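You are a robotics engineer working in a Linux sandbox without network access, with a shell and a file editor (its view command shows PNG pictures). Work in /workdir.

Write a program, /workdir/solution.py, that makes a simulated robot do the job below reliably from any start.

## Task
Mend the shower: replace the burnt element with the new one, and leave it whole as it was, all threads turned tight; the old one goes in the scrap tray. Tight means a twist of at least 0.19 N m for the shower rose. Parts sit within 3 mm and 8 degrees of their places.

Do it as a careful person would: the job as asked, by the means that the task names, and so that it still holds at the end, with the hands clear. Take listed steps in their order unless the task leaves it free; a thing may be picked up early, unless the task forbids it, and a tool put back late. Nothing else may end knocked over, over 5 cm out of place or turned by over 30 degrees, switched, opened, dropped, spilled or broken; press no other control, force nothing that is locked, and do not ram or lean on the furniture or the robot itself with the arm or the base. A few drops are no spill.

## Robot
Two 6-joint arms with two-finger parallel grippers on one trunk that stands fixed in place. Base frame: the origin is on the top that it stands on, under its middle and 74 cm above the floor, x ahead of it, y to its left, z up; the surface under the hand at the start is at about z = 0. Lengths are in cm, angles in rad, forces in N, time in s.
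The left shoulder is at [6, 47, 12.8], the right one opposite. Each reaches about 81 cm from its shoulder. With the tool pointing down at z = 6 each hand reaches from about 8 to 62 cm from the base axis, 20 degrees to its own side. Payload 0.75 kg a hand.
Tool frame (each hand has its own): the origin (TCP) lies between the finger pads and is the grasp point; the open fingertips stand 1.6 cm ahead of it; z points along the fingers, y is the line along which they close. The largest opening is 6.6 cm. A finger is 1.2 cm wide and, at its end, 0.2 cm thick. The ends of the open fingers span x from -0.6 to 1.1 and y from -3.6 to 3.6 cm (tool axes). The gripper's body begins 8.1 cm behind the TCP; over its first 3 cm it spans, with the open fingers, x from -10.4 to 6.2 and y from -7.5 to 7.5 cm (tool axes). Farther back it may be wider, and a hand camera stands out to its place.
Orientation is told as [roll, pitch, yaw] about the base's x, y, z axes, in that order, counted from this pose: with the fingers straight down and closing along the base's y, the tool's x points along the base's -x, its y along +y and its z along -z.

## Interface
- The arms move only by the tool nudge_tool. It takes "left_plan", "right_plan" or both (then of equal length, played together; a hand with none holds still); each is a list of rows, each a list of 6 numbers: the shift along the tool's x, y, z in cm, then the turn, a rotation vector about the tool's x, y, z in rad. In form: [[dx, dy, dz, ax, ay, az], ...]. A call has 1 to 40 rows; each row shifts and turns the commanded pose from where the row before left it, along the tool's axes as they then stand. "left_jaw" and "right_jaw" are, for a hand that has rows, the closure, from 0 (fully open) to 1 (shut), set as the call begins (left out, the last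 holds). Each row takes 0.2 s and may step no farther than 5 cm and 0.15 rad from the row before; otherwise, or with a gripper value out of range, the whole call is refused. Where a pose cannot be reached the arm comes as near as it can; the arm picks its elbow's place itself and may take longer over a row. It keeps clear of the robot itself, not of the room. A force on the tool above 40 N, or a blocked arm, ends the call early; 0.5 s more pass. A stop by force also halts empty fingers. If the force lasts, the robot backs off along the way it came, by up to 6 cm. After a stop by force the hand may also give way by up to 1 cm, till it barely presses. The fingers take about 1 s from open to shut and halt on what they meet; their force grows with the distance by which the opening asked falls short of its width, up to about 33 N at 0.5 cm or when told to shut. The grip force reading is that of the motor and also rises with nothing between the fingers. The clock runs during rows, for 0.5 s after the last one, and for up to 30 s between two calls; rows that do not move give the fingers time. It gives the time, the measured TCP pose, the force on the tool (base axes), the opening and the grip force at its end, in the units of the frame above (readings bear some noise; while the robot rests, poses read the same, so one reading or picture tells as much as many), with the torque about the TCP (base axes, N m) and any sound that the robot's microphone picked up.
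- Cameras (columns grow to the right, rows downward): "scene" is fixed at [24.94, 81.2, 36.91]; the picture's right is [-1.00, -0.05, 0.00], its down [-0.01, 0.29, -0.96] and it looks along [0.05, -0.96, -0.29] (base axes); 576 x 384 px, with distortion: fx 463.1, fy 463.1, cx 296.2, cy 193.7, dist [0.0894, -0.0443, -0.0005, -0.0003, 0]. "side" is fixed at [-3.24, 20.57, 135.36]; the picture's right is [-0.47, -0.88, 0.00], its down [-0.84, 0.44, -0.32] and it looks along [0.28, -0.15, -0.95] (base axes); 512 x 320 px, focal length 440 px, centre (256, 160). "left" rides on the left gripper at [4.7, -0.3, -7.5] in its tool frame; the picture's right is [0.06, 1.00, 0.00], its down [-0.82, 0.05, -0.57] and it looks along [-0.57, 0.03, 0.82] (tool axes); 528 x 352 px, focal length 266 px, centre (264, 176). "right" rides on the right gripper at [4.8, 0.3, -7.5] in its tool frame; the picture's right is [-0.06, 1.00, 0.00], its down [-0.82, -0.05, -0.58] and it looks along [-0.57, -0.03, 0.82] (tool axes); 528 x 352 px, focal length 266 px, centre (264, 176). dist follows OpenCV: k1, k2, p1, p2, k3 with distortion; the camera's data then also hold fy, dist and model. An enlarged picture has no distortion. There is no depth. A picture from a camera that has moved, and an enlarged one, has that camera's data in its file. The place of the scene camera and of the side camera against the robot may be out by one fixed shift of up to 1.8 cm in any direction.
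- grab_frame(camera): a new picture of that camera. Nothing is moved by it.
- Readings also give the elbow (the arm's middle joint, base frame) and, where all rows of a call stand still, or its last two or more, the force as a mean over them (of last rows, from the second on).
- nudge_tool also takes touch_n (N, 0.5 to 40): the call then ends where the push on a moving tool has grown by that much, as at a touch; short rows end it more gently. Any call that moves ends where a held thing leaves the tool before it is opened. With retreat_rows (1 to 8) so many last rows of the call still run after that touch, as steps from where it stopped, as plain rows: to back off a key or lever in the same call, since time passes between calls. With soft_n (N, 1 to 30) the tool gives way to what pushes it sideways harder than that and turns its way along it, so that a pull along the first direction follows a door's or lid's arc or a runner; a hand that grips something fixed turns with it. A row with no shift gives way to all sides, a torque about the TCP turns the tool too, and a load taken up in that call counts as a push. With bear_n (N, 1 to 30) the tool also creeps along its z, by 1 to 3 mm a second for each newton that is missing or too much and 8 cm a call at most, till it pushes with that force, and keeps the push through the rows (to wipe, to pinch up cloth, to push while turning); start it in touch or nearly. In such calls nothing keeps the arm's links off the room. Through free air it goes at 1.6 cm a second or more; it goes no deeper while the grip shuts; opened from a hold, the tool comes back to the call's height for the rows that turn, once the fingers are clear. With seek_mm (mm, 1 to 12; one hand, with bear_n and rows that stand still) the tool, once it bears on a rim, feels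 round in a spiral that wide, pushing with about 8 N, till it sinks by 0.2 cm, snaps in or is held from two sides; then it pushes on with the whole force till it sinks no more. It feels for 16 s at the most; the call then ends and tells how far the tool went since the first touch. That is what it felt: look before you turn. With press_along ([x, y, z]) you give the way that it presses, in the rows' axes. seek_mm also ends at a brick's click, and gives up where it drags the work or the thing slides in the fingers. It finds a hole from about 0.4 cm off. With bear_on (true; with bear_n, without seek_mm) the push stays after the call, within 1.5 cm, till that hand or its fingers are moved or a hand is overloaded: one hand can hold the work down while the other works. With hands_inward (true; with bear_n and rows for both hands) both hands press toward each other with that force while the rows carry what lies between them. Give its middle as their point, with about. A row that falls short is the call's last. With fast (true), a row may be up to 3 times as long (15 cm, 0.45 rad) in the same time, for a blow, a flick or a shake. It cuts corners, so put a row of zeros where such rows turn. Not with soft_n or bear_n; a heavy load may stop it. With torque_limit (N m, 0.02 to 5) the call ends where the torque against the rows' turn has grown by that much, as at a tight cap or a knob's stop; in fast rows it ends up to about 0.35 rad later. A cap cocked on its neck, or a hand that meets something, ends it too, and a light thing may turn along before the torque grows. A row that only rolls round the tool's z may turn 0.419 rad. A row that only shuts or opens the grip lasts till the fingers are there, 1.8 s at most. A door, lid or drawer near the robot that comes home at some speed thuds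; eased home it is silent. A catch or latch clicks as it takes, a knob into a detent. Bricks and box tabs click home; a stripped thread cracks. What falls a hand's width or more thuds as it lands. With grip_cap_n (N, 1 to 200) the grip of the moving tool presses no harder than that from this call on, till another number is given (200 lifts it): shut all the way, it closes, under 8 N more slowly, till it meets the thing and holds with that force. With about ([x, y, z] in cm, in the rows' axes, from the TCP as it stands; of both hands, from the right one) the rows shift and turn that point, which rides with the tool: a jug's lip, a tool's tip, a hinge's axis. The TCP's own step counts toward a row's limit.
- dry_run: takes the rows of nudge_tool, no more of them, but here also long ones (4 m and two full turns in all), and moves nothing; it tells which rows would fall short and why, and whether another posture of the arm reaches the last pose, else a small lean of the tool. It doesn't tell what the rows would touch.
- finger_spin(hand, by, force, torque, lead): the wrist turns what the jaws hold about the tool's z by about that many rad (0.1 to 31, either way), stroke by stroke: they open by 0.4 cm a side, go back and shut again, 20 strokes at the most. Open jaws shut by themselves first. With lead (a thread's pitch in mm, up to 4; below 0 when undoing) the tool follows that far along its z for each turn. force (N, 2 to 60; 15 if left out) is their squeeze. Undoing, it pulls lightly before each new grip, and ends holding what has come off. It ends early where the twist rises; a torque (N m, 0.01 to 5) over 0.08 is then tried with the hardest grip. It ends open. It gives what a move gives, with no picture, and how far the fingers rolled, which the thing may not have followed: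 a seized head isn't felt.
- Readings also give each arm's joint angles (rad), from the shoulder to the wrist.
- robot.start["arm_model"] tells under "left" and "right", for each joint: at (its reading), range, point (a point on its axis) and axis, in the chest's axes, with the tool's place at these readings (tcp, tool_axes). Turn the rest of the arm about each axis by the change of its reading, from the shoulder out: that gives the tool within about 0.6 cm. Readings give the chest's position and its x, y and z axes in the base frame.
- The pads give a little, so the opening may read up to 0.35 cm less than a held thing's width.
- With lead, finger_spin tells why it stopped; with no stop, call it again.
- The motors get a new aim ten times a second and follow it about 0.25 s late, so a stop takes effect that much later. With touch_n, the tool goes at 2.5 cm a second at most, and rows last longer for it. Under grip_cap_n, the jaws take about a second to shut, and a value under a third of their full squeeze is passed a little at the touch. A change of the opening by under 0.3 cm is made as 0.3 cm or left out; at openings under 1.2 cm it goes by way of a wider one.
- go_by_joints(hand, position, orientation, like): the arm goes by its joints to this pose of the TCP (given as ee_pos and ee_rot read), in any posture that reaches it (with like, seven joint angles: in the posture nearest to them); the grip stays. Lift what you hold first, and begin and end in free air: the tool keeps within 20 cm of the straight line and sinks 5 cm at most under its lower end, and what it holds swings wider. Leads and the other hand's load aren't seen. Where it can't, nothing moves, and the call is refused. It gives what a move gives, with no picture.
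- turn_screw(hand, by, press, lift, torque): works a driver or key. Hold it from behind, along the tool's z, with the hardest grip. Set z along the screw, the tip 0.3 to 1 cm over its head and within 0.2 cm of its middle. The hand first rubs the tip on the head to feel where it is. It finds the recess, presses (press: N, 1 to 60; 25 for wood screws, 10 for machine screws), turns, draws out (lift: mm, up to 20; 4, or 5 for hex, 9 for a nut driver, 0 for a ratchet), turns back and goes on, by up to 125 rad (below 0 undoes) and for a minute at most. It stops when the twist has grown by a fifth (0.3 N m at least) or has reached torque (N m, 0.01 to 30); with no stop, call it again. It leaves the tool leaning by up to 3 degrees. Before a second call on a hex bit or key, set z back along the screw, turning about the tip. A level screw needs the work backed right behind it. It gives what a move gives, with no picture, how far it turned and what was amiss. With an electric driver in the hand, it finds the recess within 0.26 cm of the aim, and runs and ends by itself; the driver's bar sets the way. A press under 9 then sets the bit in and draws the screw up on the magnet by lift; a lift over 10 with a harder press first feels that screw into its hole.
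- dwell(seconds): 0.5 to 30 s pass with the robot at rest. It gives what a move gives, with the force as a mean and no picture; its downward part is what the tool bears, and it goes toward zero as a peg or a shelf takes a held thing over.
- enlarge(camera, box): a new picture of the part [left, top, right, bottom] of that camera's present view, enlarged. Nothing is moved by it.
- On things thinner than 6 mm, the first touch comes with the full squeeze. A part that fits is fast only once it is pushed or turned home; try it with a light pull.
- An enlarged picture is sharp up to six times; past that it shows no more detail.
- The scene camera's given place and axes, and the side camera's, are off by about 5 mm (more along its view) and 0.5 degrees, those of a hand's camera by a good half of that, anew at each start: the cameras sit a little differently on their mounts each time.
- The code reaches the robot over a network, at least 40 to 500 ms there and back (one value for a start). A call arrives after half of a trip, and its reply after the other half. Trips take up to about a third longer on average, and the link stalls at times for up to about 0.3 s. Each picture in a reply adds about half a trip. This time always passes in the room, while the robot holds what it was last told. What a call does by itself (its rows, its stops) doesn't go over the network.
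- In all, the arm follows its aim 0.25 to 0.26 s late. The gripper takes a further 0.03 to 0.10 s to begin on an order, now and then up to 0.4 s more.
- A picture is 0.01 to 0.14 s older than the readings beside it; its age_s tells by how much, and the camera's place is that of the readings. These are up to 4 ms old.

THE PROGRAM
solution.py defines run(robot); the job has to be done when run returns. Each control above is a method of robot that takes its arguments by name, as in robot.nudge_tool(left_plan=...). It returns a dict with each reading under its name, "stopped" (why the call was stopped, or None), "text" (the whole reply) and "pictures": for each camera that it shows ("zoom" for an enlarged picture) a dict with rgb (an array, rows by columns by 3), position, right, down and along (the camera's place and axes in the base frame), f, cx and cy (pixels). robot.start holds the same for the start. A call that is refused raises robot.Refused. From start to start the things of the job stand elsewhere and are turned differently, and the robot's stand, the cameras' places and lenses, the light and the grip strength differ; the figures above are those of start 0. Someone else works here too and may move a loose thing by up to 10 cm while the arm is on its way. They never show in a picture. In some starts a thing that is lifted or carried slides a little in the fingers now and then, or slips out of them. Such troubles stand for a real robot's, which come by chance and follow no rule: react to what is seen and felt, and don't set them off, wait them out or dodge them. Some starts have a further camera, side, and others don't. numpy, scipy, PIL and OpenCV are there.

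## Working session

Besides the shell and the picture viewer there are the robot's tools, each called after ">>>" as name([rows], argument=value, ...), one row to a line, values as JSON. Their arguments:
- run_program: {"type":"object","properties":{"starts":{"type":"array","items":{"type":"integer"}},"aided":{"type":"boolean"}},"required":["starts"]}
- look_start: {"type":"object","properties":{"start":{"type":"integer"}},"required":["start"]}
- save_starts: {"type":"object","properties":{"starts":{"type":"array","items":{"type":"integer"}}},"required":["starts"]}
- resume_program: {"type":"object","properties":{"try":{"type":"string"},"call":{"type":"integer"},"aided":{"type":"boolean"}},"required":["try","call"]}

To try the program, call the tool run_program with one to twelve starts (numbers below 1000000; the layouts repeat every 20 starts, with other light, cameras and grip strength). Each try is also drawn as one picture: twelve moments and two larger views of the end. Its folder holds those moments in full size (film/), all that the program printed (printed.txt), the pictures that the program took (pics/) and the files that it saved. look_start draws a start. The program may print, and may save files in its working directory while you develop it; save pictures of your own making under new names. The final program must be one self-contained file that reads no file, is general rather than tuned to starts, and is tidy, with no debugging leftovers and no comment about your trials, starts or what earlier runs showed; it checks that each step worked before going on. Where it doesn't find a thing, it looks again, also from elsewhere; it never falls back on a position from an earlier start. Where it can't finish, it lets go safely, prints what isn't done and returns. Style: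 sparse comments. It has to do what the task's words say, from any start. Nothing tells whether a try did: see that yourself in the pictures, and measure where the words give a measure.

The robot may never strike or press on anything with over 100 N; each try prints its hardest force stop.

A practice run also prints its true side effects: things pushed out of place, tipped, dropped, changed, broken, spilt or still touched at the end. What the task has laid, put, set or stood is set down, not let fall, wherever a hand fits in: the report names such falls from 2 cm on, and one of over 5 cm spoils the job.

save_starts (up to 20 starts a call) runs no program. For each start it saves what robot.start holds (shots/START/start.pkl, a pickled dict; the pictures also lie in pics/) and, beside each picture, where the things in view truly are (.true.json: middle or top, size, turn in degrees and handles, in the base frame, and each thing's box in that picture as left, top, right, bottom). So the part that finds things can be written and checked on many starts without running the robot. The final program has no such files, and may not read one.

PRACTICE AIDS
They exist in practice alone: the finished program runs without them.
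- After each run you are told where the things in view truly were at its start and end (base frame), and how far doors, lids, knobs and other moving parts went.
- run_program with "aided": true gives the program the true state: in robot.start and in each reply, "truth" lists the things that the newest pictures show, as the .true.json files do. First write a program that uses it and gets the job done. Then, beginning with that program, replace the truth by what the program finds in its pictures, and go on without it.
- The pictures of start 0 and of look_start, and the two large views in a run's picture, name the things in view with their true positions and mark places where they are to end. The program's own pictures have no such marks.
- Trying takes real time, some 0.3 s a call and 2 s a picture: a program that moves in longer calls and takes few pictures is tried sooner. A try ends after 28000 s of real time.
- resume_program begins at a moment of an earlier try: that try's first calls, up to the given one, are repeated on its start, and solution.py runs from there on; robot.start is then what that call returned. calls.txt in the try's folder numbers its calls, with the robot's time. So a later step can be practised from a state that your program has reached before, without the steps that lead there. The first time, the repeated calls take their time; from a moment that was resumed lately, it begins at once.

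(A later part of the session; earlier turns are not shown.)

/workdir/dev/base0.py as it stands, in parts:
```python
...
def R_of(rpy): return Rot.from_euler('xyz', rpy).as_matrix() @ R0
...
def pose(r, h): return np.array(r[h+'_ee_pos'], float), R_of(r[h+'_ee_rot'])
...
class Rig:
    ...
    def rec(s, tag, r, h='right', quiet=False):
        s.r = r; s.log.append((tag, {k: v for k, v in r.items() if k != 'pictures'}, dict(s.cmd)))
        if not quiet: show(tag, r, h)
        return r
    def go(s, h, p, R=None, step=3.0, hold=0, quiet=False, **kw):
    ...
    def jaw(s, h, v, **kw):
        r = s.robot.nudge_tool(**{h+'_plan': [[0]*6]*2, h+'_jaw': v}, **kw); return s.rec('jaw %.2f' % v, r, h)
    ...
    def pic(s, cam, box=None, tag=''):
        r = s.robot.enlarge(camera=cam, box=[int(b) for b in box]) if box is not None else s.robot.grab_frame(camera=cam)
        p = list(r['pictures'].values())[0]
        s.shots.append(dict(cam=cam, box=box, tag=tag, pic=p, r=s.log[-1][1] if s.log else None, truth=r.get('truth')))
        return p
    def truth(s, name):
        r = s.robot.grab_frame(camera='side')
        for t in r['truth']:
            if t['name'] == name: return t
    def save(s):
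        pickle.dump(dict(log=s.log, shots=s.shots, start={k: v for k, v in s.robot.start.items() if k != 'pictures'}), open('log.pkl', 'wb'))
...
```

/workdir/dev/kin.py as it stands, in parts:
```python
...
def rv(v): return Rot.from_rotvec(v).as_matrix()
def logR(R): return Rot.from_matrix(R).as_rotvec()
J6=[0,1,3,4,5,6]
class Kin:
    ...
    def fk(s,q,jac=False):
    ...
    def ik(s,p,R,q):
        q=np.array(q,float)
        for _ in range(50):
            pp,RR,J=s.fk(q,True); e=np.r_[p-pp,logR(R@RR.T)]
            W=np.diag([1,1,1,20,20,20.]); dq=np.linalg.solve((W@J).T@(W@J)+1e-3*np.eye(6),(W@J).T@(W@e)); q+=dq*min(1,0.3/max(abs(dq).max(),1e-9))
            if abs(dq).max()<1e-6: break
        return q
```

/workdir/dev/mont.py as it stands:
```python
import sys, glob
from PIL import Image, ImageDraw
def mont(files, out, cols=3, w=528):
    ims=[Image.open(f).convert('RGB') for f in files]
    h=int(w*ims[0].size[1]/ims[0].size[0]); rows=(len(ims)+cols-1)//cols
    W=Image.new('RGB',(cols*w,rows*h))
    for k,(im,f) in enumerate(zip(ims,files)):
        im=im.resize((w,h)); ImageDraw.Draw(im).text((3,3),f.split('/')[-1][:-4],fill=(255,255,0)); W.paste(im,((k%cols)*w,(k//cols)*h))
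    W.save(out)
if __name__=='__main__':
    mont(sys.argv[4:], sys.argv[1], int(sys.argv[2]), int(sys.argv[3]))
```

```bash
cd /workdir; cat > dev/ctl0.py <<'EOF'
from scipy.optimize import least_squares
from scipy.spatial import cKDTree
from scipy import ndimage as ndi
BAND = np.array([0.003, 0.011, 0.005, 0.003, 0.005, 0.004])
def dots(p):
    g=p['rgb'].astype(np.float32).mean(2); bg=cv2.morphologyEx(g,cv2.MORPH_CLOSE,cv2.getStructuringElement(cv2.MORPH_ELLIPSE,(15,15)))
    d=(bg-g)/np.maximum(bg,1); m=(d>0.35)&(bg>100); lab,n=ndi.label(m); out=[]
    for i,sl in enumerate(ndi.find_objects(lab)):
        a=(lab[sl]==i+1)
        if 4<a.sum()<160 and a.sum()>0.5*a.size and max(a.shape)<2*min(a.shape):
            s2=tuple(slice(max(s.start-2,0),s.stop+2) for s in sl); w=np.clip(d[s2]-0.15,0,1); cy,cx=ndi.center_of_mass(w); out.append((cx+s2[1].start,cy+s2[0].start))
    out=np.array(out); t=cKDTree(out); dd,_=t.query(out,4); return out[dd[:,3]<45]
def cam(p): return np.array(p['position']),np.array([p['right'],p['down'],p['along']]).T
def back(p,uv,z):
    c,R=cam(p); d=np.c_[(uv[:,0]-p['cx'])/p['f'],(uv[:,1]-p['cy'])/p['f'],np.ones(len(uv))]@R.T; return c+d*((z-c[2])/d[:,2:])
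def proj(p,X):
    c,R=cam(p); Y=(X-c)@R; return np.c_[p['cx']+p['f']*Y[:,0]/Y[:,2],p['cy']+p['f']*Y[:,1]/Y[:,2]]
MD=np.array([[r*np.cos(a),r*np.sin(a),0] for k,r in enumerate([0.5,1.04,1.58,2.12]) for a in np.radians(30+np.arange(6*(k+1))*60/(k+1))])
def rose_pnp(p,z=14.7):
    uv=dots(p); P=back(p,uv,z); best=None
    for a in np.radians(np.arange(0,60,6)):
        x=np.r_[np.median(P,0),0,0,a]
        for it in range(4):
            idx=cKDTree(proj(p,MD@rv(x[3:]).T+x[:3])).query(uv)[1]
            res=least_squares(lambda x:(proj(p,MD[idx]@rv(x[3:]).T+x[:3])-uv).ravel(),x,loss='cauchy',max_nfev=10); x=res.x
        if best is None or res.cost<best.cost: best=res
    return best.x[:3], rv(best.x[3:])[:,2], len(uv), best.cost
class Rig2(Rig):
    def __init__(s, robot):
        super().__init__(robot)
        st = robot.start if 'arm_model' in robot.start else pickle.load(open('/workdir/shots/0/start.pkl','rb'))
        s.K = {h: Kin(st['arm_model'][h], np.array(st['chest position'])) for h in ('left','right')}
        s.u = {h: np.zeros(6) for h in s.K}; s.fix = {h: (np.zeros(3), np.eye(3)) for h in s.K}
    def q(s, h): return s.K[h].ik(*pose(s.r, h), np.array(s.r[h+'_joint angles'])[J6])
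    def true(s, h):
        p, R = pose(s.r, h); return p + s.fix[h][0], s.fix[h][1] @ R
    def to(s, h, p, R=None, tol=0.08, n=6, step=3.0, **kw):
        if R is None: R = s.true(h)[1]
        elif np.shape(R) == (3,): R = R_of(R)
        p = np.array(p, float) - s.fix[h][0]; R = s.fix[h][1].T @ R; K = s.K[h]
        for it in range(n):
            pm, Rm = pose(s.r, h); ea = np.linalg.norm(logR(R @ Rm.T))
            if np.linalg.norm(p-pm) < tol and ea < 0.015: break
            q = s.q(h); J = K.fk(q, True)[2]
            if np.linalg.norm(p-pm) > 2 or ea > 0.1:
                Rc = R @ Rm.T @ s.cmd[h][1]; s.go(h, s.cmd[h][0] + p - pm, Rc, quiet=True, step=step, **kw); dq = s.q(h)-q
                s.u[h] = np.where(abs(dq) > 0.004, np.sign(dq)*BAND, 0)
            else:
                e = K.ik(p, R, q) - q
                if ea < 0.012: e = np.r_[np.linalg.solve(J[:3, :3], p-pm), 0, 0, 0]
                dc = e + np.clip(e/0.0015, -1, 1)*(BAND - np.sign(e)*s.u[h])
                d = J @ dc
                s.go(h, s.cmd[h][0] + d[:3], rv(d[3:]) @ s.cmd[h][1], quiet=True, step=0.5, hold=1, **kw); dq = s.q(h)-q
                s.u[h] = np.clip(s.u[h] + dc - dq, -BAND, BAND)
            if s.r['stopped']: break
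        pm, Rm = pose(s.r, h); print('to', np.round(p+s.fix[h][0],2), 'it', it, 'err', np.round(p-pm,2), '%.3f'%np.linalg.norm(logR(R @ Rm.T)), 'F', s.r[h+'_contact_force'], s.r['stopped'] or '')
        return s.r
    def calib_rose(s, S):
        c, n, k, cost = rose_pnp(s.pic('right', box=[160,10,370,170]))
        w = np.cross(n, [0,0,1]); Rf = rv(w); p, R = pose(s.r, 'right')
        s.fix['right'] = (S + Rf @ (p-c) - p, Rf); print('fix', s.fix['right'][0], np.degrees(w), k, cost)
EOF
cat dev/base0.py dev/kin.py dev/ctl0.py > solution.py; cat >> solution.py <<'EOF'
def run(robot):
    g = Rig2(robot); S = np.array([36.5,-10,14.7])
    try:
        g.go('left', [28, 30, 30], quiet=True)
        g.to('right', S+[0,0,6], (0,0,0)); g.calib_rose(S)
        g.to('right', S+[0,0,4], (0,0,0)); g.calib_rose(S)
        g.to('right', S+[0,0,2.5], (0,0,0)); g.pic('right')
        g.to('right', S+[0,0,-0.7], (0,0,0)); g.pic('right'); g.pic('scene', box=[220,140,310,220])
        g.jaw('right', 1.0); g.pic('right'); g.pic('scene', box=[220,140,310,220])
        for k in range(3):
            r = robot.finger_spin(hand='right', by=-6.3, force=30, lead=-2.5); g.rec('spin', r); print([l for l in r['text'].split('\n') if not l.startswith(('left_','right_','chest'))])
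            g.pic('right'); g.pic('scene', box=[220,140,310,220]); print(g.truth('shower rose'))
    finally:
        g.save()
EOF
```

```text
(no output)
```

>>> run_program(starts=[0], aided=true)

```text
start 0: the program ran to its end; ended at 61 s after 42 calls; force stops 0; side effects: none; picture: runs/008_start0/film.png
truly, at the start (base frame, cm): new element middle [22.0, -1.0, 1.0], turned 143.0 degrees; shower rose middle [36.5, -10.0, 11.1], turned -90.0 degrees; shower scrap top [36.5, 23.0, 0.4], turned -90.0 degrees; slotted block middle [35.0, 7.0, 0.8], turned -90.0 degrees; scrap tray middle [36.5, 23.0, 1.5], turned -90.0 degrees; shower leaflet middle [62.1, -23.1, 13.3], turned -100.0 degrees
truly, at the end (base frame, cm): new element middle [22.0, -1.0, 1.0], turned 143.0 degrees; shower rose middle [36.5, -10.0, 11.1], turned -82.0 degrees; shower scrap top [36.5, 23.0, 0.4], turned -90.0 degrees; slotted block middle [35.0, 7.0, 0.8], turned -90.0 degrees; shower leaflet middle [62.1, -23.1, 13.3], turned -100.0 degrees; scrap tray middle [36.5, 23.0, 1.5], turned -90.0 degrees
to [ 36.5 -10.   20.7] it 5 err [-0.02 -0.03 -0.17] 0.012 F [15.0, 17.7, 6.8] 
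fix [-0.404 -0.07   0.182] [ 2.864  3.369 -0.   ] 60 1.6867355462192088
to [ 36.5 -10.   18.7] it 3 err [-0.02 -0.    0.05] 0.007 F [-12.2, -16.2, -6.5] 
fix [-0.398 -0.106 -0.037] [ 2.748  3.561 -0.   ] 60 2.308932863990675
to [ 36.5 -10.   17.2] it 5 err [ 0.01 -0.    0.03] 0.006 F [-5.8, -8.2, -7.9] 
to [ 36.5 -10.   14. ] it 5 err [0.01 0.01 0.17] 0.004 F [7.8, 10.1, 0.3] 
jaw 1.00 t=30.6 [36.88, -9.85, 14.02] [-0.047, -0.061, 0.005] F [-1.8, -1.4, -2.3] T [0.37, -0.29, 0.14] w 5.31 32.5   []
spin t=53.5 [36.75, -9.94, 17.07] [-0.087, 0.023, 0.965] F [-8.6, -10.7, -7.4] T [0.27, -0.27, -0.03] w 6.59 0.0 STOP: the force on the tool changed by as much as was asked; the commanded pose is now the measured one []
['time: 53.5', 'stopped: the force on the tool changed by as much as was asked; the commanded pose is now the measured one', 'fingers rolled: -0.105', 'strokes: 1']
{'name': 'shower rose', 'centre': [36.5, -10.0, 11.1], 'size': [10.0, 10.0, 7.2], 'yaw': -82.0, 'tilt': 0, 'foot_top_z': [7.5, 14.7]}
spin t=57.0 [36.74, -9.92, 17.29] [-0.085, 0.021, 0.965] F [-7.1, -11.1, -7.0] T [0.33, -0.17, 0.03] w 0.0 23.3 STOP: the jaws are shut, and hold nothing []
['time: 57.0', 'fingers rolled: 0.0', 'strokes: 0', 'stopped: the jaws are shut, and hold nothing']
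{'name': 'shower rose', 'centre': [36.5, -10.0, 11.1], 'size': [10.0, 10.0, 7.2], 'yaw': -82.0, 'tilt': 0, 'foot_top_z': [7.5, 14.7]}
spin t=59.9 [36.76, -9.89, 17.34] [-0.087, 0.021, 0.965] F [-6.2, -8.3, -4.6] T [0.29, -0.1, 0.02] w 0.0 23.5 STOP: the jaws are shut, and hold nothing []
['time: 59.9', 'fingers rolled: 0.0', 'strokes: 0', 'stopped: the jaws are shut, and hold nothing']
{'name': 'shower rose', 'centre': [36.5, -10.0, 11.1], 'size': [10.0, 10.0, 7.2], 'yaw': -82.0, 'tilt': 0, 'foot_top_z': [7.5, 14.7]}
```

```bash
cd /workdir; d=$(ls -d runs/* | tail -1); cat $d/printed.txt | cut -c1-400 | head -12; python3 dev/mont.py pics/m.png 4 400 $(ls $d/pics/*.png | tail -n +7 | grep -v side)
```

```text
to [ 36.5 -10.   20.7] it 5 err [-0.02 -0.03 -0.17] 0.012 F [15.0, 17.7, 6.8] 
fix [-0.404 -0.07   0.182] [ 2.864  3.369 -0.   ] 60 1.6867355462192088
to [ 36.5 -10.   18.7] it 3 err [-0.02 -0.    0.05] 0.007 F [-12.2, -16.2, -6.5] 
fix [-0.398 -0.106 -0.037] [ 2.748  3.561 -0.   ] 60 2.308932863990675
to [ 36.5 -10.   17.2] it 5 err [ 0.01 -0.    0.03] 0.006 F [-5.8, -8.2, -7.9] 
to [ 36.5 -10.   14. ] it 5 err [0.01 0.01 0.17] 0.004 F [7.8, 10.1, 0.3] 
jaw 1.00 t=30.6 [36.88, -9.85, 14.02] [-0.047, -0.061, 0.005] F [-1.8, -1.4, -2.3] T [0.37, -0.29, 0.14] w 5.31 32.5   []
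spin t=53.5 [36.75, -9.94, 17.07] [-0.087, 0.023, 0.965] F [-8.6, -10.7, -7.4] T [0.27, -0.27, -0.03] w 6.59 0.0 STOP: the force on the tool changed by as much as was asked; the commanded pose is now the measured one []
['time: 53.5', 'stopped: the force on the tool changed by as much as was asked; the commanded pose is now the measured one', 'fingers rolled: -0.105', 'strokes: 1']
{'name': 'shower rose', 'centre': [36.5, -10.0, 11.1], 'size': [10.0, 10.0, 7.2], 'yaw': -82.0, 'tilt': 0, 'foot_top_z': [7.5, 14.7]}
spin t=57.0 [36.74, -9.92, 17.29] [-0.085, 0.021, 0.965] F [-7.1, -11.1, -7.0] T [0.33, -0.17, 0.03] w 0.0 23.3 STOP: the jaws are shut, and hold nothing []
['time: 57.0', 'fingers rolled: 0.0', 'strokes: 0', 'stopped: the jaws are shut, and hold nothing']
```

View /workdir/pics/m.png

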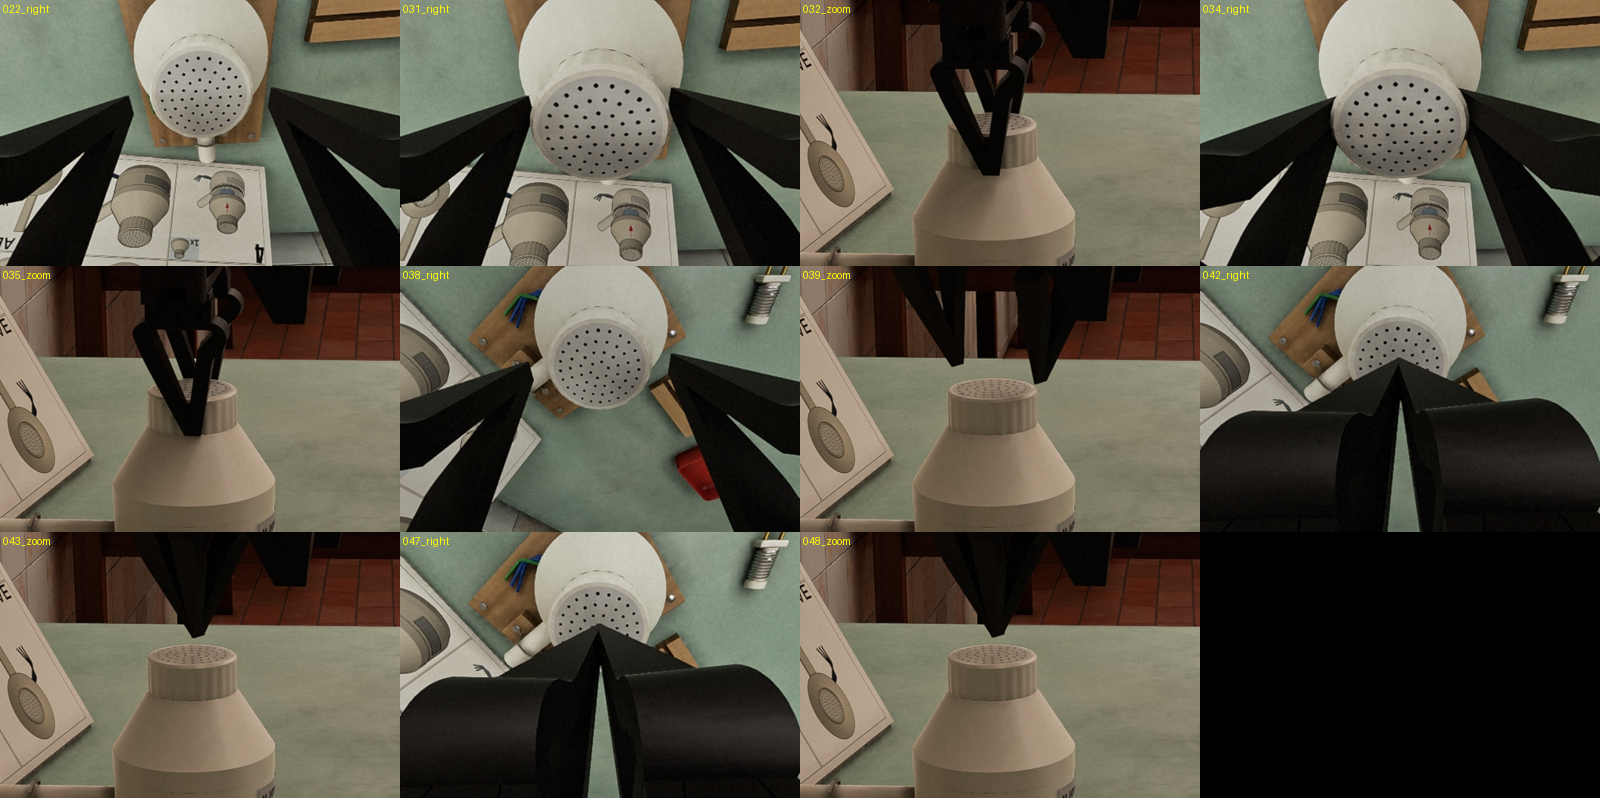

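```bash
cd /workdir; cat dev/base0.py dev/kin.py dev/ctl0.py > solution.py; cat >> solution.py <<'EOF'
def extra(r): print('   ', [l for l in r['text'].split('\n') if not l.startswith(('left_','right_','chest','time'))])
def spin(g, ang, dz=0, step=0.2, **kw):
    n = int(np.ceil(abs(ang)/step)); r = g.robot.nudge_tool(right_plan=[[0,0,dz/n,0,0,ang/n]]*n, **kw)
    p, R = g.cmd['right']; g.cmd['right'] = (p + R[:,2]*dz, R @ rv([0,0,ang])); g.rec('spin %.2f'%ang, r)
    if r['stopped']: g.cmd['right'] = pose(r, 'right')
    return r
def run(robot):
    g = Rig2(robot); S = np.array([36.5,-10,14.7])
    try:
        g.go('left', [28, 30, 30], quiet=True)
        g.to('right', S+[0,0,5], (0,0,0)); g.calib_rose(S)
        g.to('right', S+[0,0,4], (0,0,0)); g.calib_rose(S)
        spin(g, 1.8); extra(g.r)
        g.to('right', S+[0,0,4], (0,0,-1.8)); g.calib_rose(S)
        g.to('right', S+[0,0,2.5], (0,0,-1.8))
        g.to('right', S+[0,0,-0.5], (0,0,-1.8)); g.pic('right')
        for k in range(3):
            g.jaw('right', 1.0)
            for j in range(4):
                spin(g, -1.35, dz=-0.06); t = g.truth('shower rose'); print('      ', t['centre'], t['yaw'], t['tilt'])
            g.pic('scene', box=[220,160,310,240])
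            g.jaw('right', 0.0)
            spin(g, 5.4, step=0.3); g.pic('right')
    finally:
        g.save()
EOF
```

```text
(no output)
```

>>> run_program(starts=[0], aided=true)

```text
start 0: the program ran to its end; ended at 92 s after 74 calls; force stops 0; side effects: none; picture: runs/009_start0/film.png
truly, at the start (base frame, cm): new element middle [22.0, -1.0, 1.0], turned 143.0 degrees; shower rose middle [36.5, -10.0, 11.1], turned -90.0 degrees; shower scrap top [36.5, 23.0, 0.4], turned -90.0 degrees; slotted block middle [35.0, 7.0, 0.8], turned -90.0 degrees; scrap tray middle [36.5, 23.0, 1.5], turned -90.0 degrees; shower leaflet middle [62.1, -23.1, 13.3], turned -100.0 degrees
truly, at the end (base frame, cm): new element middle [22.0, -1.0, 1.0], turned 143.0 degrees; shower rose middle [36.5, -10.0, 11.6], turned 114.0 degrees; shower scrap top [36.5, 23.0, 0.4], turned -90.0 degrees; slotted block middle [35.0, 7.0, 0.8], turned -90.0 degrees; shower leaflet middle [62.1, -23.1, 13.3], turned -100.0 degrees; scrap tray middle [36.5, 23.0, 1.5], turned -90.0 degrees
14.3] [-0.014, 0.077, 2.235] F [-1.3, -1.9, -3.9] T [-0.3, -0.02, -0.11] w 5.38 32.6   []
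       [36.5, -10.0, 11.3] 142.0 0
spin -1.35 t=51.6 [37.01, -9.8, 14.34] [0.068, 0.037, -2.698] F [-2.8, -3.4, -9.2] T [-0.35, 0.09, -0.1] w 5.38 32.7   []
       [36.5, -10.0, 11.3] -141.0 0
jaw 0.00 t=53.3 [36.99, -9.83, 14.36] [0.068, 0.033, -2.688] F [-2.3, -2.3, -5.3] T [0.24, -0.31, 0.0] w 6.57 0.1   []
spin 5.40 t=57.8 [36.99, -9.88, 14.51] [0.068, -0.033, -1.796] F [5.4, 6.9, 0.4] T [-0.2, 0.05, -0.01] w 6.57 0.0   []
jaw 1.00 t=59.8 [36.89, -9.8, 14.52] [0.066, -0.031, -1.803] F [3.5, 5.9, 1.2] T [-0.28, 0.29, -0.06] w 5.38 32.6   []
spin -1.35 t=61.9 [36.82, -9.83, 14.54] [-0.015, -0.071, -0.463] F [-3.6, -4.7, 0.5] T [0.23, 0.03, -0.07] w 5.38 32.9   []
       [36.5, -10.0, 11.3] -65.0 0
spin -1.35 t=64.2 [36.84, -9.91, 14.61] [-0.075, 0.0, 0.888] F [-2.3, -2.7, -3.9] T [0.1, -0.29, -0.02] w 5.38 32.7   []
       [36.5, -10.0, 11.4] 12.0 0
spin -1.35 t=66.5 [36.91, -9.92, 14.63] [-0.018, 0.073, 2.232] F [-2.4, -3.0, -6.0] T [-0.57, 0.54, -0.09] w 5.38 32.7   []
       [36.5, -10.0, 11.4] 89.0 0
spin -1.35 t=68.8 [36.95, -9.83, 14.69] [0.066, 0.035, -2.696] F [-4.4, -3.7, -9.0] T [-0.17, 0.04, -0.07] w 5.36 33.2   []
       [36.5, -10.0, 11.5] 167.0 0
jaw 0.00 t=70.5 [36.97, -9.84, 14.72] [0.066, 0.035, -2.686] F [1.7, 2.6, -2.5] T [0.01, 0.1, -0.05] w 6.57 0.0   []
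spin 5.40 t=75.0 [37.02, -9.92, 14.94] [0.068, -0.032, -1.794] F [0.2, 1.2, -1.5] T [0.01, 0.06, 0.01] w 6.57 0.0   []
jaw 1.00 t=77.0 [36.87, -9.8, 14.94] [0.068, -0.028, -1.801] F [8.2, 11.5, 6.0] T [-0.42, 0.58, -0.04] w 5.31 33.2   []
spin -1.35 t=79.0 [36.82, -9.84, 14.97] [-0.014, -0.072, -0.462] F [-1.6, 0.0, -3.4] T [0.11, 0.07, -0.09] w 5.31 33.2   []
       [36.5, -10.0, 11.5] -118.0 0
spin -1.35 t=81.3 [36.84, -9.91, 15.03] [-0.073, -0.002, 0.886] F [-5.5, -3.8, -3.9] T [0.07, -0.22, -0.06] w 5.31 32.6   []
       [36.5, -10.0, 11.6] -41.0 0
spin -1.35 t=83.7 [36.91, -9.91, 15.05] [-0.019, 0.072, 2.236] F [0.5, -0.2, -4.1] T [-0.19, 0.58, -0.08] w 5.31 33.3   []
       [36.5, -10.0, 11.6] 37.0 0
spin -1.35 t=86.0 [36.93, -9.85, 15.08] [0.065, 0.036, -2.697] F [-1.0, -1.3, -4.4] T [-0.34, 0.25, -0.11] w 5.31 33.1   []
       [36.5, -10.0, 11.6] 114.0 0
jaw 0.00 t=87.7 [36.92, -9.83, 15.1] [0.065, 0.035, -2.684] F [-3.1, -3.0, -3.4] T [0.24, -0.26, -0.01] w 6.59 0.0   []
spin 5.40 t=92.2 [36.98, -9.9, 15.29] [0.07, -0.03, -1.796] F [1.7, 2.0, -0.8] T [-0.09, 0.15, 0.01] w 6.59 0.0   []
```

```bash
cd /workdir; d=$(ls -d runs/* | tail -1); cat $d/printed.txt | cut -c1-400 | head -22; python3 dev/mont.py pics/m.png 4 400 $(ls $d/pics/*.png | tail -n +8 | grep -v side)
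```

```text
to [ 36.5 -10.   19.7] it 5 err [ 0.05  0.04 -0.14] 0.009 F [8.1, 12.1, 0.7] 
fix [-0.384 -0.053  0.143] [ 2.943  3.391 -0.   ] 60 1.8900657135812344
to [ 36.5 -10.   18.7] it 5 err [-0.12  0.01  0.04] 0.005 F [1.5, 2.6, -4.0] 
fix [-0.38  -0.11  -0.055] [ 2.78   3.559 -0.   ] 60 2.391464077005291
spin 1.80 t=20.5 [37.05, -9.95, 18.71] [0.071, -0.036, -1.798] F [0.7, 0.3, -4.6] T [0.11, -0.05, 0.01] w 6.59 0.1   []
    ["right joints allow a turn about the tool's z of: [0.349, -5.76]"]
to [ 36.5 -10.   18.7] it 5 err [ 0.02  0.03 -0.06] 0.005 F [-2.4, -5.2, -9.0] 
fix [-0.4   -0.129 -0.032] [ 2.767  3.55  -0.   ] 60 2.2482226980895446
to [ 36.5 -10.   17.2] it 5 err [ 0.04 -0.06 -0.1 ] 0.006 F [7.8, 10.0, 2.7] 
to [ 36.5 -10.   14.2] it 5 err [-0.17 -0.03  0.05] 0.003 F [9.7, 13.6, 4.3] 
jaw 1.00 t=42.6 [36.93, -9.74, 14.17] [0.065, -0.032, -1.803] F [7.5, 12.3, 2.8] T [-0.31, 0.22, 0.05] w 5.38 33.0   []
spin -1.35 t=44.7 [36.77, -9.8, 14.22] [-0.019, -0.068, -0.464] F [6.2, 11.0, 2.3] T [-0.15, 0.13, -0.1] w 5.38 32.9   []
       [36.5, -10.0, 11.2] -13.0 0
spin -1.35 t=47.0 [36.78, -9.95, 14.28] [-0.078, 0.009, 0.885] F [-4.8, -2.7, -3.1] T [-0.04, -0.32, -0.07] w 5.38 32.5   []
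       [36.5, -10.0, 11.2] 64.0 0
spin -1.35 t=49.3 [36.96, -9.97, 14.3] [-0.014, 0.077, 2.235] F [-1.3, -1.9, -3.9] T [-0.3, -0.02, -0.11] w 5.38 32.6   []
       [36.5, -10.0, 11.3] 142.0 0
spin -1.35 t=51.6 [37.01, -9.8, 14.34] [0.068, 0.037, -2.698] F [-2.8, -3.4, -9.2] T [-0.35, 0.09, -0.1] w 5.38 32.7   []
       [36.5, -10.0, 11.3] -141.0 0
jaw 0.00 t=53.3 [36.99, -9.83, 14.36] [0.068, 0.033, -2.688] F [-2.3, -2.3, -5.3] T [0.24, -0.31, 0.0] w 6.57 0.1   []
spin 5.40 t=57.8 [36.99, -9.88, 14.51] [0.068, -0.033, -1.796] F [5.4, 6.9, 0.4] T [-0.2, 0.05, -0.01] w 6.57 0.0   []
jaw 1.00 t=59.8 [36.89, -9.8, 14.52] [0.066, -0.031, -1.803] F [3.5, 5.9, 1.2] T [-0.28, 0.29, -0.06] w 5.38 32.6   []
```

View /workdir/pics/m.png

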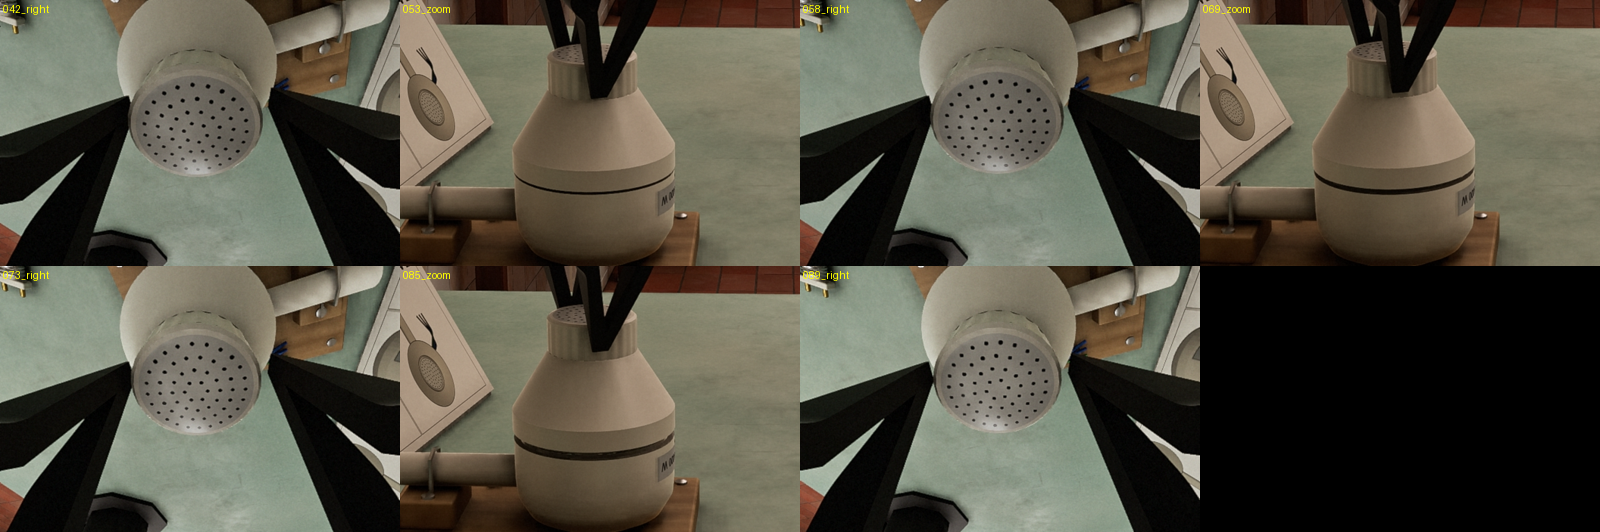

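```bash
cd /workdir; tail -3 runs/009_start0/calls.txt; cat >> dev/ctl0.py <<'EOF'
def extra(r): print('   ', [l for l in r['text'].split('\n') if not l.startswith(('left_','right_','chest','time'))])
def spin(g, ang, dz=0, step=0.2, **kw):
    n = int(np.ceil(abs(ang)/step)); r = g.robot.nudge_tool(right_plan=[[0,0,dz/n,0,0,ang/n]]*n, **kw)
    p, R = g.cmd['right']; g.cmd['right'] = (p + R[:,2]*dz, R @ rv([0,0,ang])); g.rec('spin %.2f'%ang, r)
    if r['stopped']: g.cmd['right'] = pose(r, 'right')
    return r
def shift(g, d, h='right', step=0.5, **kw):
    r = g.go(h, g.cmd[h][0]+np.array(d,float), step=step, **kw); return r
def tr(g, *names):
    r = g.robot.grab_frame(camera='side'); r2 = g.robot.grab_frame(camera='scene'); seen=set()
    for t in r['truth']+r2['truth']:
        if (not names or any(n in t['name'] for n in names)) and t['name'] not in seen: print('      ', {k:v for k,v in t.items()}); seen.add(t['name'])
FIX0 = (np.array([-0.39,-0.12,-0.04]), rv(np.radians([2.77,3.55,0])))
EOF
cat dev/base0.py dev/kin.py dev/ctl0.py > solution.py; cat >> solution.py <<'EOF'
def run(robot):
    g = Rig2(robot); S = np.array([36.5,-10,14.7]); g.fix['right'] = FIX0
    try:
        g.to('right', S+[0,0,0], (0,0,-1.8))
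        g.jaw('right', 1.0)
        for j in range(6):
            shift(g, [0,0,0.3]); shift(g, [0,0,0.3]); shift(g, [0,0,0.4]); tr(g,'rose')
            if g.true('right')[0][2] > 15.45: break
            shift(g, [0,0,-1.0])
            spin(g, -0.9, dz=-0.03)
        shift(g, [0,0,2]); tr(g)
        g.pic('scene', box=[220,160,310,240]); g.pic('right')
    finally:
        g.save()
EOF
```

```text
72 87.7 s nudge_tool
73 92.2 s nudge_tool
74 92.3 s grab_frame
```

>>> resume_program(try="009_start0", call=74, aided=true)

```text
start 0: the program ran to its end; ended at 126 s after 41 calls; force stops 0; side effects: shower rose is still touched; picture: runs/010_start0/film.png
truly, at the start (base frame, cm): new element middle [22.0, -1.0, 1.0], turned 143.0 degrees; shower rose middle [36.5, -10.0, 11.1], turned -90.0 degrees; shower scrap top [36.5, 23.0, 0.4], turned -90.0 degrees; slotted block middle [35.0, 7.0, 0.8], turned -90.0 degrees; scrap tray middle [36.5, 23.0, 1.5], turned -90.0 degrees; shower leaflet middle [62.1, -23.1, 13.3], turned -100.0 degrees
truly, at the end (base frame, cm): new element middle [22.0, -1.0, 1.0], turned 143.0 degrees; heating cup middle [36.5, -10.0, 10.7], turned -90.0 degrees; shower rose middle [36.6, -10.0, 14.2], turned -38.0 degrees; shower scrap top [36.5, 23.0, 0.4], turned -90.0 degrees; slotted block middle [35.0, 7.0, 0.8], turned -90.0 degrees; shower leaflet middle [62.1, -23.1, 13.3], turned -100.0 degrees; scrap tray middle [36.5, 23.0, 1.5], turned -90.0 degrees
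 [-13.0, -15.2, -5.2] T [0.16, -0.54, -0.07] w 5.35 32.7   []
go [37.08 -9.85 14.52] t=115.0 [36.83, -9.89, 14.85] [-0.077, 0.016, 0.892] F [-13.6, -16.1, -8.8] T [0.24, -0.4, -0.06] w 5.35 32.9   []
go [37.08 -9.85 14.82] t=115.9 [36.83, -9.89, 14.85] [-0.077, 0.017, 0.892] F [-15.1, -16.0, -13.1] T [0.26, -0.5, -0.06] w 5.35 32.2   []
go [37.08 -9.85 15.22] t=116.8 [36.83, -9.88, 14.85] [-0.077, 0.026, 0.894] F [-16.2, -18.4, -16.6] T [0.23, -0.52, -0.03] w 5.35 32.5   []
       {'name': 'shower rose', 'centre': [36.5, -10.0, 11.7], 'size': [10.0, 10.0, 7.2], 'yaw': -90.0, 'tilt': 0, 'foot_top_z': [8.1, 15.3]}
go [37.08 -9.85 14.22] t=118.3 [36.83, -9.89, 14.84] [-0.077, 0.023, 0.895] F [6.7, 9.1, 12.1] T [-0.44, 0.49, -0.08] w 5.35 32.7   []
spin -0.90 t=120.0 [36.97, -9.9, 14.89] [-0.038, 0.068, 1.787] F [-5.1, -5.6, -1.7] T [-0.34, 0.19, -0.05] w 5.35 32.4   []
go [37.08 -9.85 14.55] t=120.8 [36.97, -9.89, 14.9] [-0.037, 0.067, 1.794] F [-11.2, -13.5, -6.9] T [0.18, -0.27, -0.02] w 5.35 32.2   []
go [37.08 -9.85 14.85] t=121.7 [37.01, -9.87, 15.19] [-0.037, 0.067, 1.794] F [-11.3, -12.7, -7.7] T [0.2, -0.33, 0.01] w 5.35 31.7   []
go [37.08 -9.85 15.25] t=122.5 [37.02, -9.87, 15.49] [-0.037, 0.067, 1.794] F [-10.7, -12.2, -7.8] T [0.22, -0.35, 0.0] w 5.35 32.4   []
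       {'name': 'shower rose', 'centre': [36.6, -10.0, 12.4], 'size': [10.0, 10.0, 7.2], 'yaw': -38.0, 'tilt': 1, 'foot_top_z': [8.7, 16.1]}
go [37.08 -9.85 17.25] t=124.5 [37.04, -9.91, 17.23] [-0.033, 0.07, 1.794] F [-9.6, -10.5, -8.4] T [0.2, -0.36, -0.03] w 5.35 32.0   []
       {'name': 'new element', 'centre': [22.0, -1.0, 1.0], 'size': [2.6, 1.9, 5.4], 'yaw': 143.0, 'tilt': 90, 'foot_top_z': [0.0, 1.9]}
       {'name': 'shower rose', 'centre': [36.6, -10.0, 14.2], 'size': [10.0, 10.0, 7.2], 'yaw': -38.0, 'tilt': 1, 'foot_top_z': [10.5, 17.9]}
       {'name': 'shower scrap', 'top': [36.5, 23.0, 0.4], 'size': [12.4, 9.4], 'yaw': -90.0}
       {'name': 'slotted block', 'centre': [35.0, 7.0, 0.8], 'size': [11.0, 4.4, 1.5], 'yaw': -90.0, 'tilt': 0, 'foot_top_z': [0.0, 1.5]}
       {'name': 'shower leaflet', 'centre': [62.1, -23.1, 13.3], 'size': [42.0, 19.3, 26.5], 'yaw': -100.0, 'tilt': 0, 'foot_top_z': [0.0, 26.5]}
       {'name': 'scrap tray', 'centre': [36.5, 23.0, 1.5], 'size': [13.0, 10.0, 3.0], 'yaw': -90.0, 'tilt': 0, 'foot_top_z': [0.0, 3.0]}
       {'name': 'heating cup', 'centre': [36.5, -10.0, 10.7], 'size': [4.2, 4.2, 6.4], 'yaw': -90.0, 'tilt': 0, 'foot_top_z': [7.5, 13.9]}
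```

```bash
cd /workdir; cat dev/base0.py dev/kin.py dev/ctl0.py > solution.py; cat >> solution.py <<'EOF'
def run(robot):
    g = Rig2(robot); S = np.array([36.5,-10,0]); g.fix['right'] = FIX0
    try:
        g.pic('right'); 
        g.to('right', S+[0,0,23], (0,0,1.8), n=2); g.pic('right'); g.pic('scene', box=[210,120,320,250])
        g.to('right', S+[0,0,23], (0,0,0), n=2); g.pic('right')
        g.to('right', [30,-28,23], (0,0,0), n=1)
        g.to('right', [30,-28,8.5], (0,0,0), n=3); tr(g,'rose'); g.pic('right')
        for k in range(7): shift(g,[0,0,-0.4])
        tr(g,'rose'); g.jaw('right',0); tr(g,'rose')
        g.to('right', [30,-28,12], (0,0,0), n=2); g.pic('right')
        g.to('right', [30,-28,22], (0,0,0), n=1)
        for d, rpy in [((0,0,22),(0,0,0)), ((-6,0,22),(0,0,0)), ((-9,0,16),(0,-0.6,0)), ((0,0,18),(0,0,0))]:
            g.to('right', S+d, rpy, n=2); g.pic('right'); g.pic('right', box=[160,0,370,220])
        g.to('right', S+[0,0,16.5], (0,0,0))
        g.to('right', S+[0,0,12.8], (0,0,0)); g.pic('right')
        g.jaw('right',1.0); g.pic('right')
        for k in range(8):
            r = shift(g,[0,0,0.4]); extra(r)
        tr(g,'cup','elem')
        g.pic('right'); g.pic('scene', box=[220,160,310,240])
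    finally:
        g.save()
EOF
```

```text
(no output)
```

>>> resume_program(try="010_start0", call=115, aided=true)

```text
start 0: the program ran to its end; ended at 191 s after 71 calls; force stops 0; side effects: shower cup is still touched; picture: runs/011_start0/film.png
truly, at the start (base frame, cm): new element middle [22.0, -1.0, 1.0], turned 143.0 degrees; shower rose middle [36.5, -10.0, 11.1], turned -90.0 degrees; shower scrap top [36.5, 23.0, 0.4], turned -90.0 degrees; slotted block middle [35.0, 7.0, 0.8], turned -90.0 degrees; scrap tray middle [36.5, 23.0, 1.5], turned -90.0 degrees; shower leaflet middle [62.1, -23.1, 13.3], turned -100.0 degrees
truly, at the end (base frame, cm): new element middle [22.0, -1.0, 1.0], turned 143.0 degrees; heating cup middle [36.4, -10.3, 13.2], turned -90.0 degrees; shower rose middle [30.4, -27.5, 3.6], turned -143.0 degrees; burnt element middle [36.5, -10.0, 10.5], turned -90.0 degrees; shower scrap top [36.5, 23.0, 0.4], turned -90.0 degrees; slotted block middle [35.0, 7.0, 0.8], turned -90.0 degrees; shower leaflet middle [62.1, -23.1, 13.3], turned -100.0 degrees; scrap tray middle [36.5, 23.0, 1.5], turned -90.0 degrees
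4.5, -13.7, -2.5] 
to [ 36.5 -10.   18. ] it 1 err [-0.06 -0.14 -0.01] 0.007 F [-13.7, -16.6, -8.6] 
to [ 36.5 -10.   16.5] it 5 err [-0.03 -0.03 -0.03] 0.004 F [14.9, 17.1, 3.8] 
to [ 36.5 -10.   12.8] it 4 err [-0.04  0.03  0.04] 0.004 F [4.8, 6.6, 0.3] 
jaw 1.00 t=183.0 [36.96, -9.85, 12.7] [-0.049, -0.065, 0.0] F [2.2, 3.6, -0.5] T [0.11, -0.1, -0.04] w 3.96 32.6   []
go [ 36.91 -10.23  13.22] t=184.1 [36.96, -9.85, 12.71] [-0.049, -0.065, 0.0] F [-2.2, -2.3, -9.5] T [0.52, -0.62, 0.01] w 3.96 32.8   []
    ["right joints allow a turn about the tool's z of: [2.094, -3.84]"]
go [ 36.91 -10.23  13.62] t=185.0 [36.93, -9.92, 13.19] [-0.053, -0.061, 0.002] F [-2.3, -0.5, -9.6] T [0.51, -0.38, 0.0] w 3.96 32.9   []
    ["right joints allow a turn about the tool's z of: [2.094, -3.84]", 'heard: pop']
go [ 36.91 -10.23  14.02] t=185.8 [36.93, -9.92, 13.45] [-0.054, -0.059, 0.002] F [-1.3, 1.0, -9.3] T [0.62, -0.48, 0.04] w 3.96 33.3   []
    ["right joints allow a turn about the tool's z of: [2.094, -3.84]"]
go [ 36.91 -10.23  14.42] t=186.7 [36.9, -10.03, 13.83] [-0.059, -0.054, 0.002] F [-1.3, -1.5, -7.0] T [0.46, -0.19, 0.02] w 3.96 32.7   []
    ["right joints allow a turn about the tool's z of: [2.094, -3.84]"]
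go [ 36.91 -10.23  14.82] t=187.6 [36.85, -10.14, 14.15] [-0.065, -0.051, 0.002] F [-4.1, -4.1, -8.7] T [0.37, -0.17, 0.0] w 3.96 32.4   []
    ["right joints allow a turn about the tool's z of: [2.094, -3.84]"]
go [ 36.91 -10.23  15.22] t=188.4 [36.88, -10.16, 14.49] [-0.066, -0.051, 0.002] F [-3.4, -2.6, -8.8] T [0.37, -0.18, -0.01] w 3.96 33.2   []
    ["right joints allow a turn about the tool's z of: [2.094, -3.84]"]
go [ 36.91 -10.23  15.62] t=189.3 [36.85, -10.18, 14.7] [-0.068, -0.049, 0.002] F [-2.4, -3.1, -7.8] T [0.38, -0.19, 0.01] w 3.96 32.7   []
    ["right joints allow a turn about the tool's z of: [2.094, -3.84]"]
go [ 36.91 -10.23  16.02] t=190.2 [36.91, -10.18, 15.15] [-0.068, -0.05, 0.0] F [-2.3, -2.6, -8.0] T [0.38, -0.19, -0.05] w 3.96 32.9   []
    ["right joints allow a turn about the tool's z of: [2.094, -3.84]"]
       {'name': 'new element', 'centre': [22.0, -1.0, 1.0], 'size': [2.6, 1.9, 5.4], 'yaw': 143.0, 'tilt': 90, 'foot_top_z': [0.0, 1.9]}
       {'name': 'heating cup', 'centre': [36.4, -10.4, 13.2], 'size': [4.2, 4.2, 6.4], 'yaw': -90.0, 'tilt': 1, 'foot_top_z': [10.0, 16.4]}
       {'name': 'burnt element', 'centre': [36.5, -10.0, 10.5], 'size': [2.6, 1.9, 5.4], 'yaw': -90.0, 'tilt': 0, 'foot_top_z': [7.8, 13.2]}
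```

```bash
cd /workdir; tail -1 runs/010_start0/calls.txt;  d=$(ls -d runs/* | tail -1); tail -1 $d/calls.txt; cat $d/printed.txt | cut -c1-200 | head -24; python3 dev/mont.py pics/m.png 4 480 $(ls $d/pics/*.png | grep -v -e side -e scene| tail -n 17 | head -16 )
```

```text
115 125.4 s grab_frame
186 191.1 s enlarge
to [ 36.5 -10.   23. ] it 1 err [ 0.15 -0.02 -0.18] 0.003 F [3.1, 3.0, -0.7] 
to [ 36.5 -10.   23. ] it 1 err [-0.36 -0.17  0.5 ] 0.009 F [-2.6, -1.7, 2.6] 
to [ 30. -28.  23.] it 0 err [-0.01  0.12  0.93] 0.025 F [10.1, 8.5, 4.9] 
to [ 30.  -28.    8.5] it 2 err [ 0.19 -0.02  0.33] 0.005 F [4.6, 4.9, -7.1] 
       {'name': 'shower rose', 'centre': [30.0, -27.8, 5.0], 'size': [10.0, 10.0, 7.2], 'yaw': -143.0, 'tilt': 2, 'foot_top_z': [1.2, 8.8]}
go [ 30.24 -27.98   7.99] t=142.8 [30.31, -27.81, 8.23] [-0.044, -0.072, 0.003] F [9.2, 7.0, 1.2] T [-0.22, 0.32, -0.09] w 5.35 31.9   []
go [ 30.24 -27.98   7.59] t=143.7 [30.37, -27.76, 8.03] [-0.037, -0.079, 0.004] F [5.6, 5.5, 2.6] T [-0.22, 0.32, -0.06] w 5.35 32.3   []
go [ 30.24 -27.98   7.19] t=144.6 [30.45, -27.69, 7.9] [-0.031, -0.086, 0.004] F [3.5, 2.1, 4.9] T [-0.22, 0.34, -0.04] w 5.35 32.2   []
go [ 30.24 -27.98   6.79] t=145.4 [30.45, -27.69, 7.72] [-0.028, -0.089, 0.003] F [1.4, 0.8, 7.1] T [-0.17, 0.34, -0.04] w 5.35 32.2   []
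go [ 30.24 -27.98   6.39] t=146.3 [30.47, -27.68, 7.41] [-0.026, -0.091, 0.003] F [0.9, 2.2, 6.5] T [-0.2, 0.34, -0.06] w 5.35 32.2   []
go [ 30.24 -27.98   5.99] t=147.2 [30.46, -27.71, 7.08] [-0.028, -0.091, 0.002] F [-0.2, 1.1, 8.0] T [-0.18, 0.4, -0.05] w 5.35 32.7   []
go [ 30.24 -27.98   5.59] t=148.0 [30.63, -27.63, 6.84] [-0.022, -0.099, 0.002] F [2.4, 3.9, 15.2] T [-0.65, 0.38, -0.13] w 5.33 31.8   []
       {'name': 'shower rose', 'centre': [30.4, -27.5, 3.7], 'size': [10.0, 10.0, 7.2], 'yaw': -143.0, 'tilt': 1, 'foot_top_z': [0.0, 7.3]}
jaw 0.00 t=149.8 [30.47, -27.7, 6.52] [-0.026, -0.089, 0.001] F [1.1, 2.0, 5.9] T [-0.22, 0.21, 0.03] w 6.59 0.0   []
       {'name': 'shower rose', 'centre': [30.4, -27.5, 3.6], 'size': [10.0, 10.0, 7.2], 'yaw': -143.0, 'tilt': 0, 'foot_top_z': [0.0, 7.2]}
to [ 30. -28.  12.] it 1 err [-0.06 -0.02 -0.02] 0.008 F [-1.0, 0.8, -9.2] 
to [ 30. -28.  22.] it 0 err [-0.4 -0.1  0.2] 0.004 F [1.1, 0.4, -7.2] 
to [ 36.5 -10.   22. ] it 1 err [ 0.   -0.32 -0.23] 0.005 F [-11.6, -15.5, -9.3] 
to [ 30.5 -10.   22. ] it 1 err [ 0.33  0.09 -0.01] 0.017 F [6.1, 8.7, -1.0] 
to [ 27.5 -10.   16. ] it 1 err [-0.2   0.14 -0.27] 0.009 F [-4.5, -13.7, -2.5] 
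to [ 36.5 -10.   18. ] it 1 err [-0.06 -0.14 -0.01] 0.007 F [-13.7, -16.6, -8.6] 
to [ 36.5 -10.   16.5] it 5 err [-0.03 -0.03 -0.03] 0.004 F [14.9, 17.1, 3.8] 
to [ 36.5 -10.   12.8] it 4 err [-0.04  0.03  0.04] 0.004 F [4.8, 6.6, 0.3] 
jaw 1.00 t=183.0 [36.96, -9.85, 12.7] [-0.049, -0.065, 0.0] F [2.2, 3.6, -0.5] T [0.11, -0.1, -0.04] w 3.96 32.6   []
```

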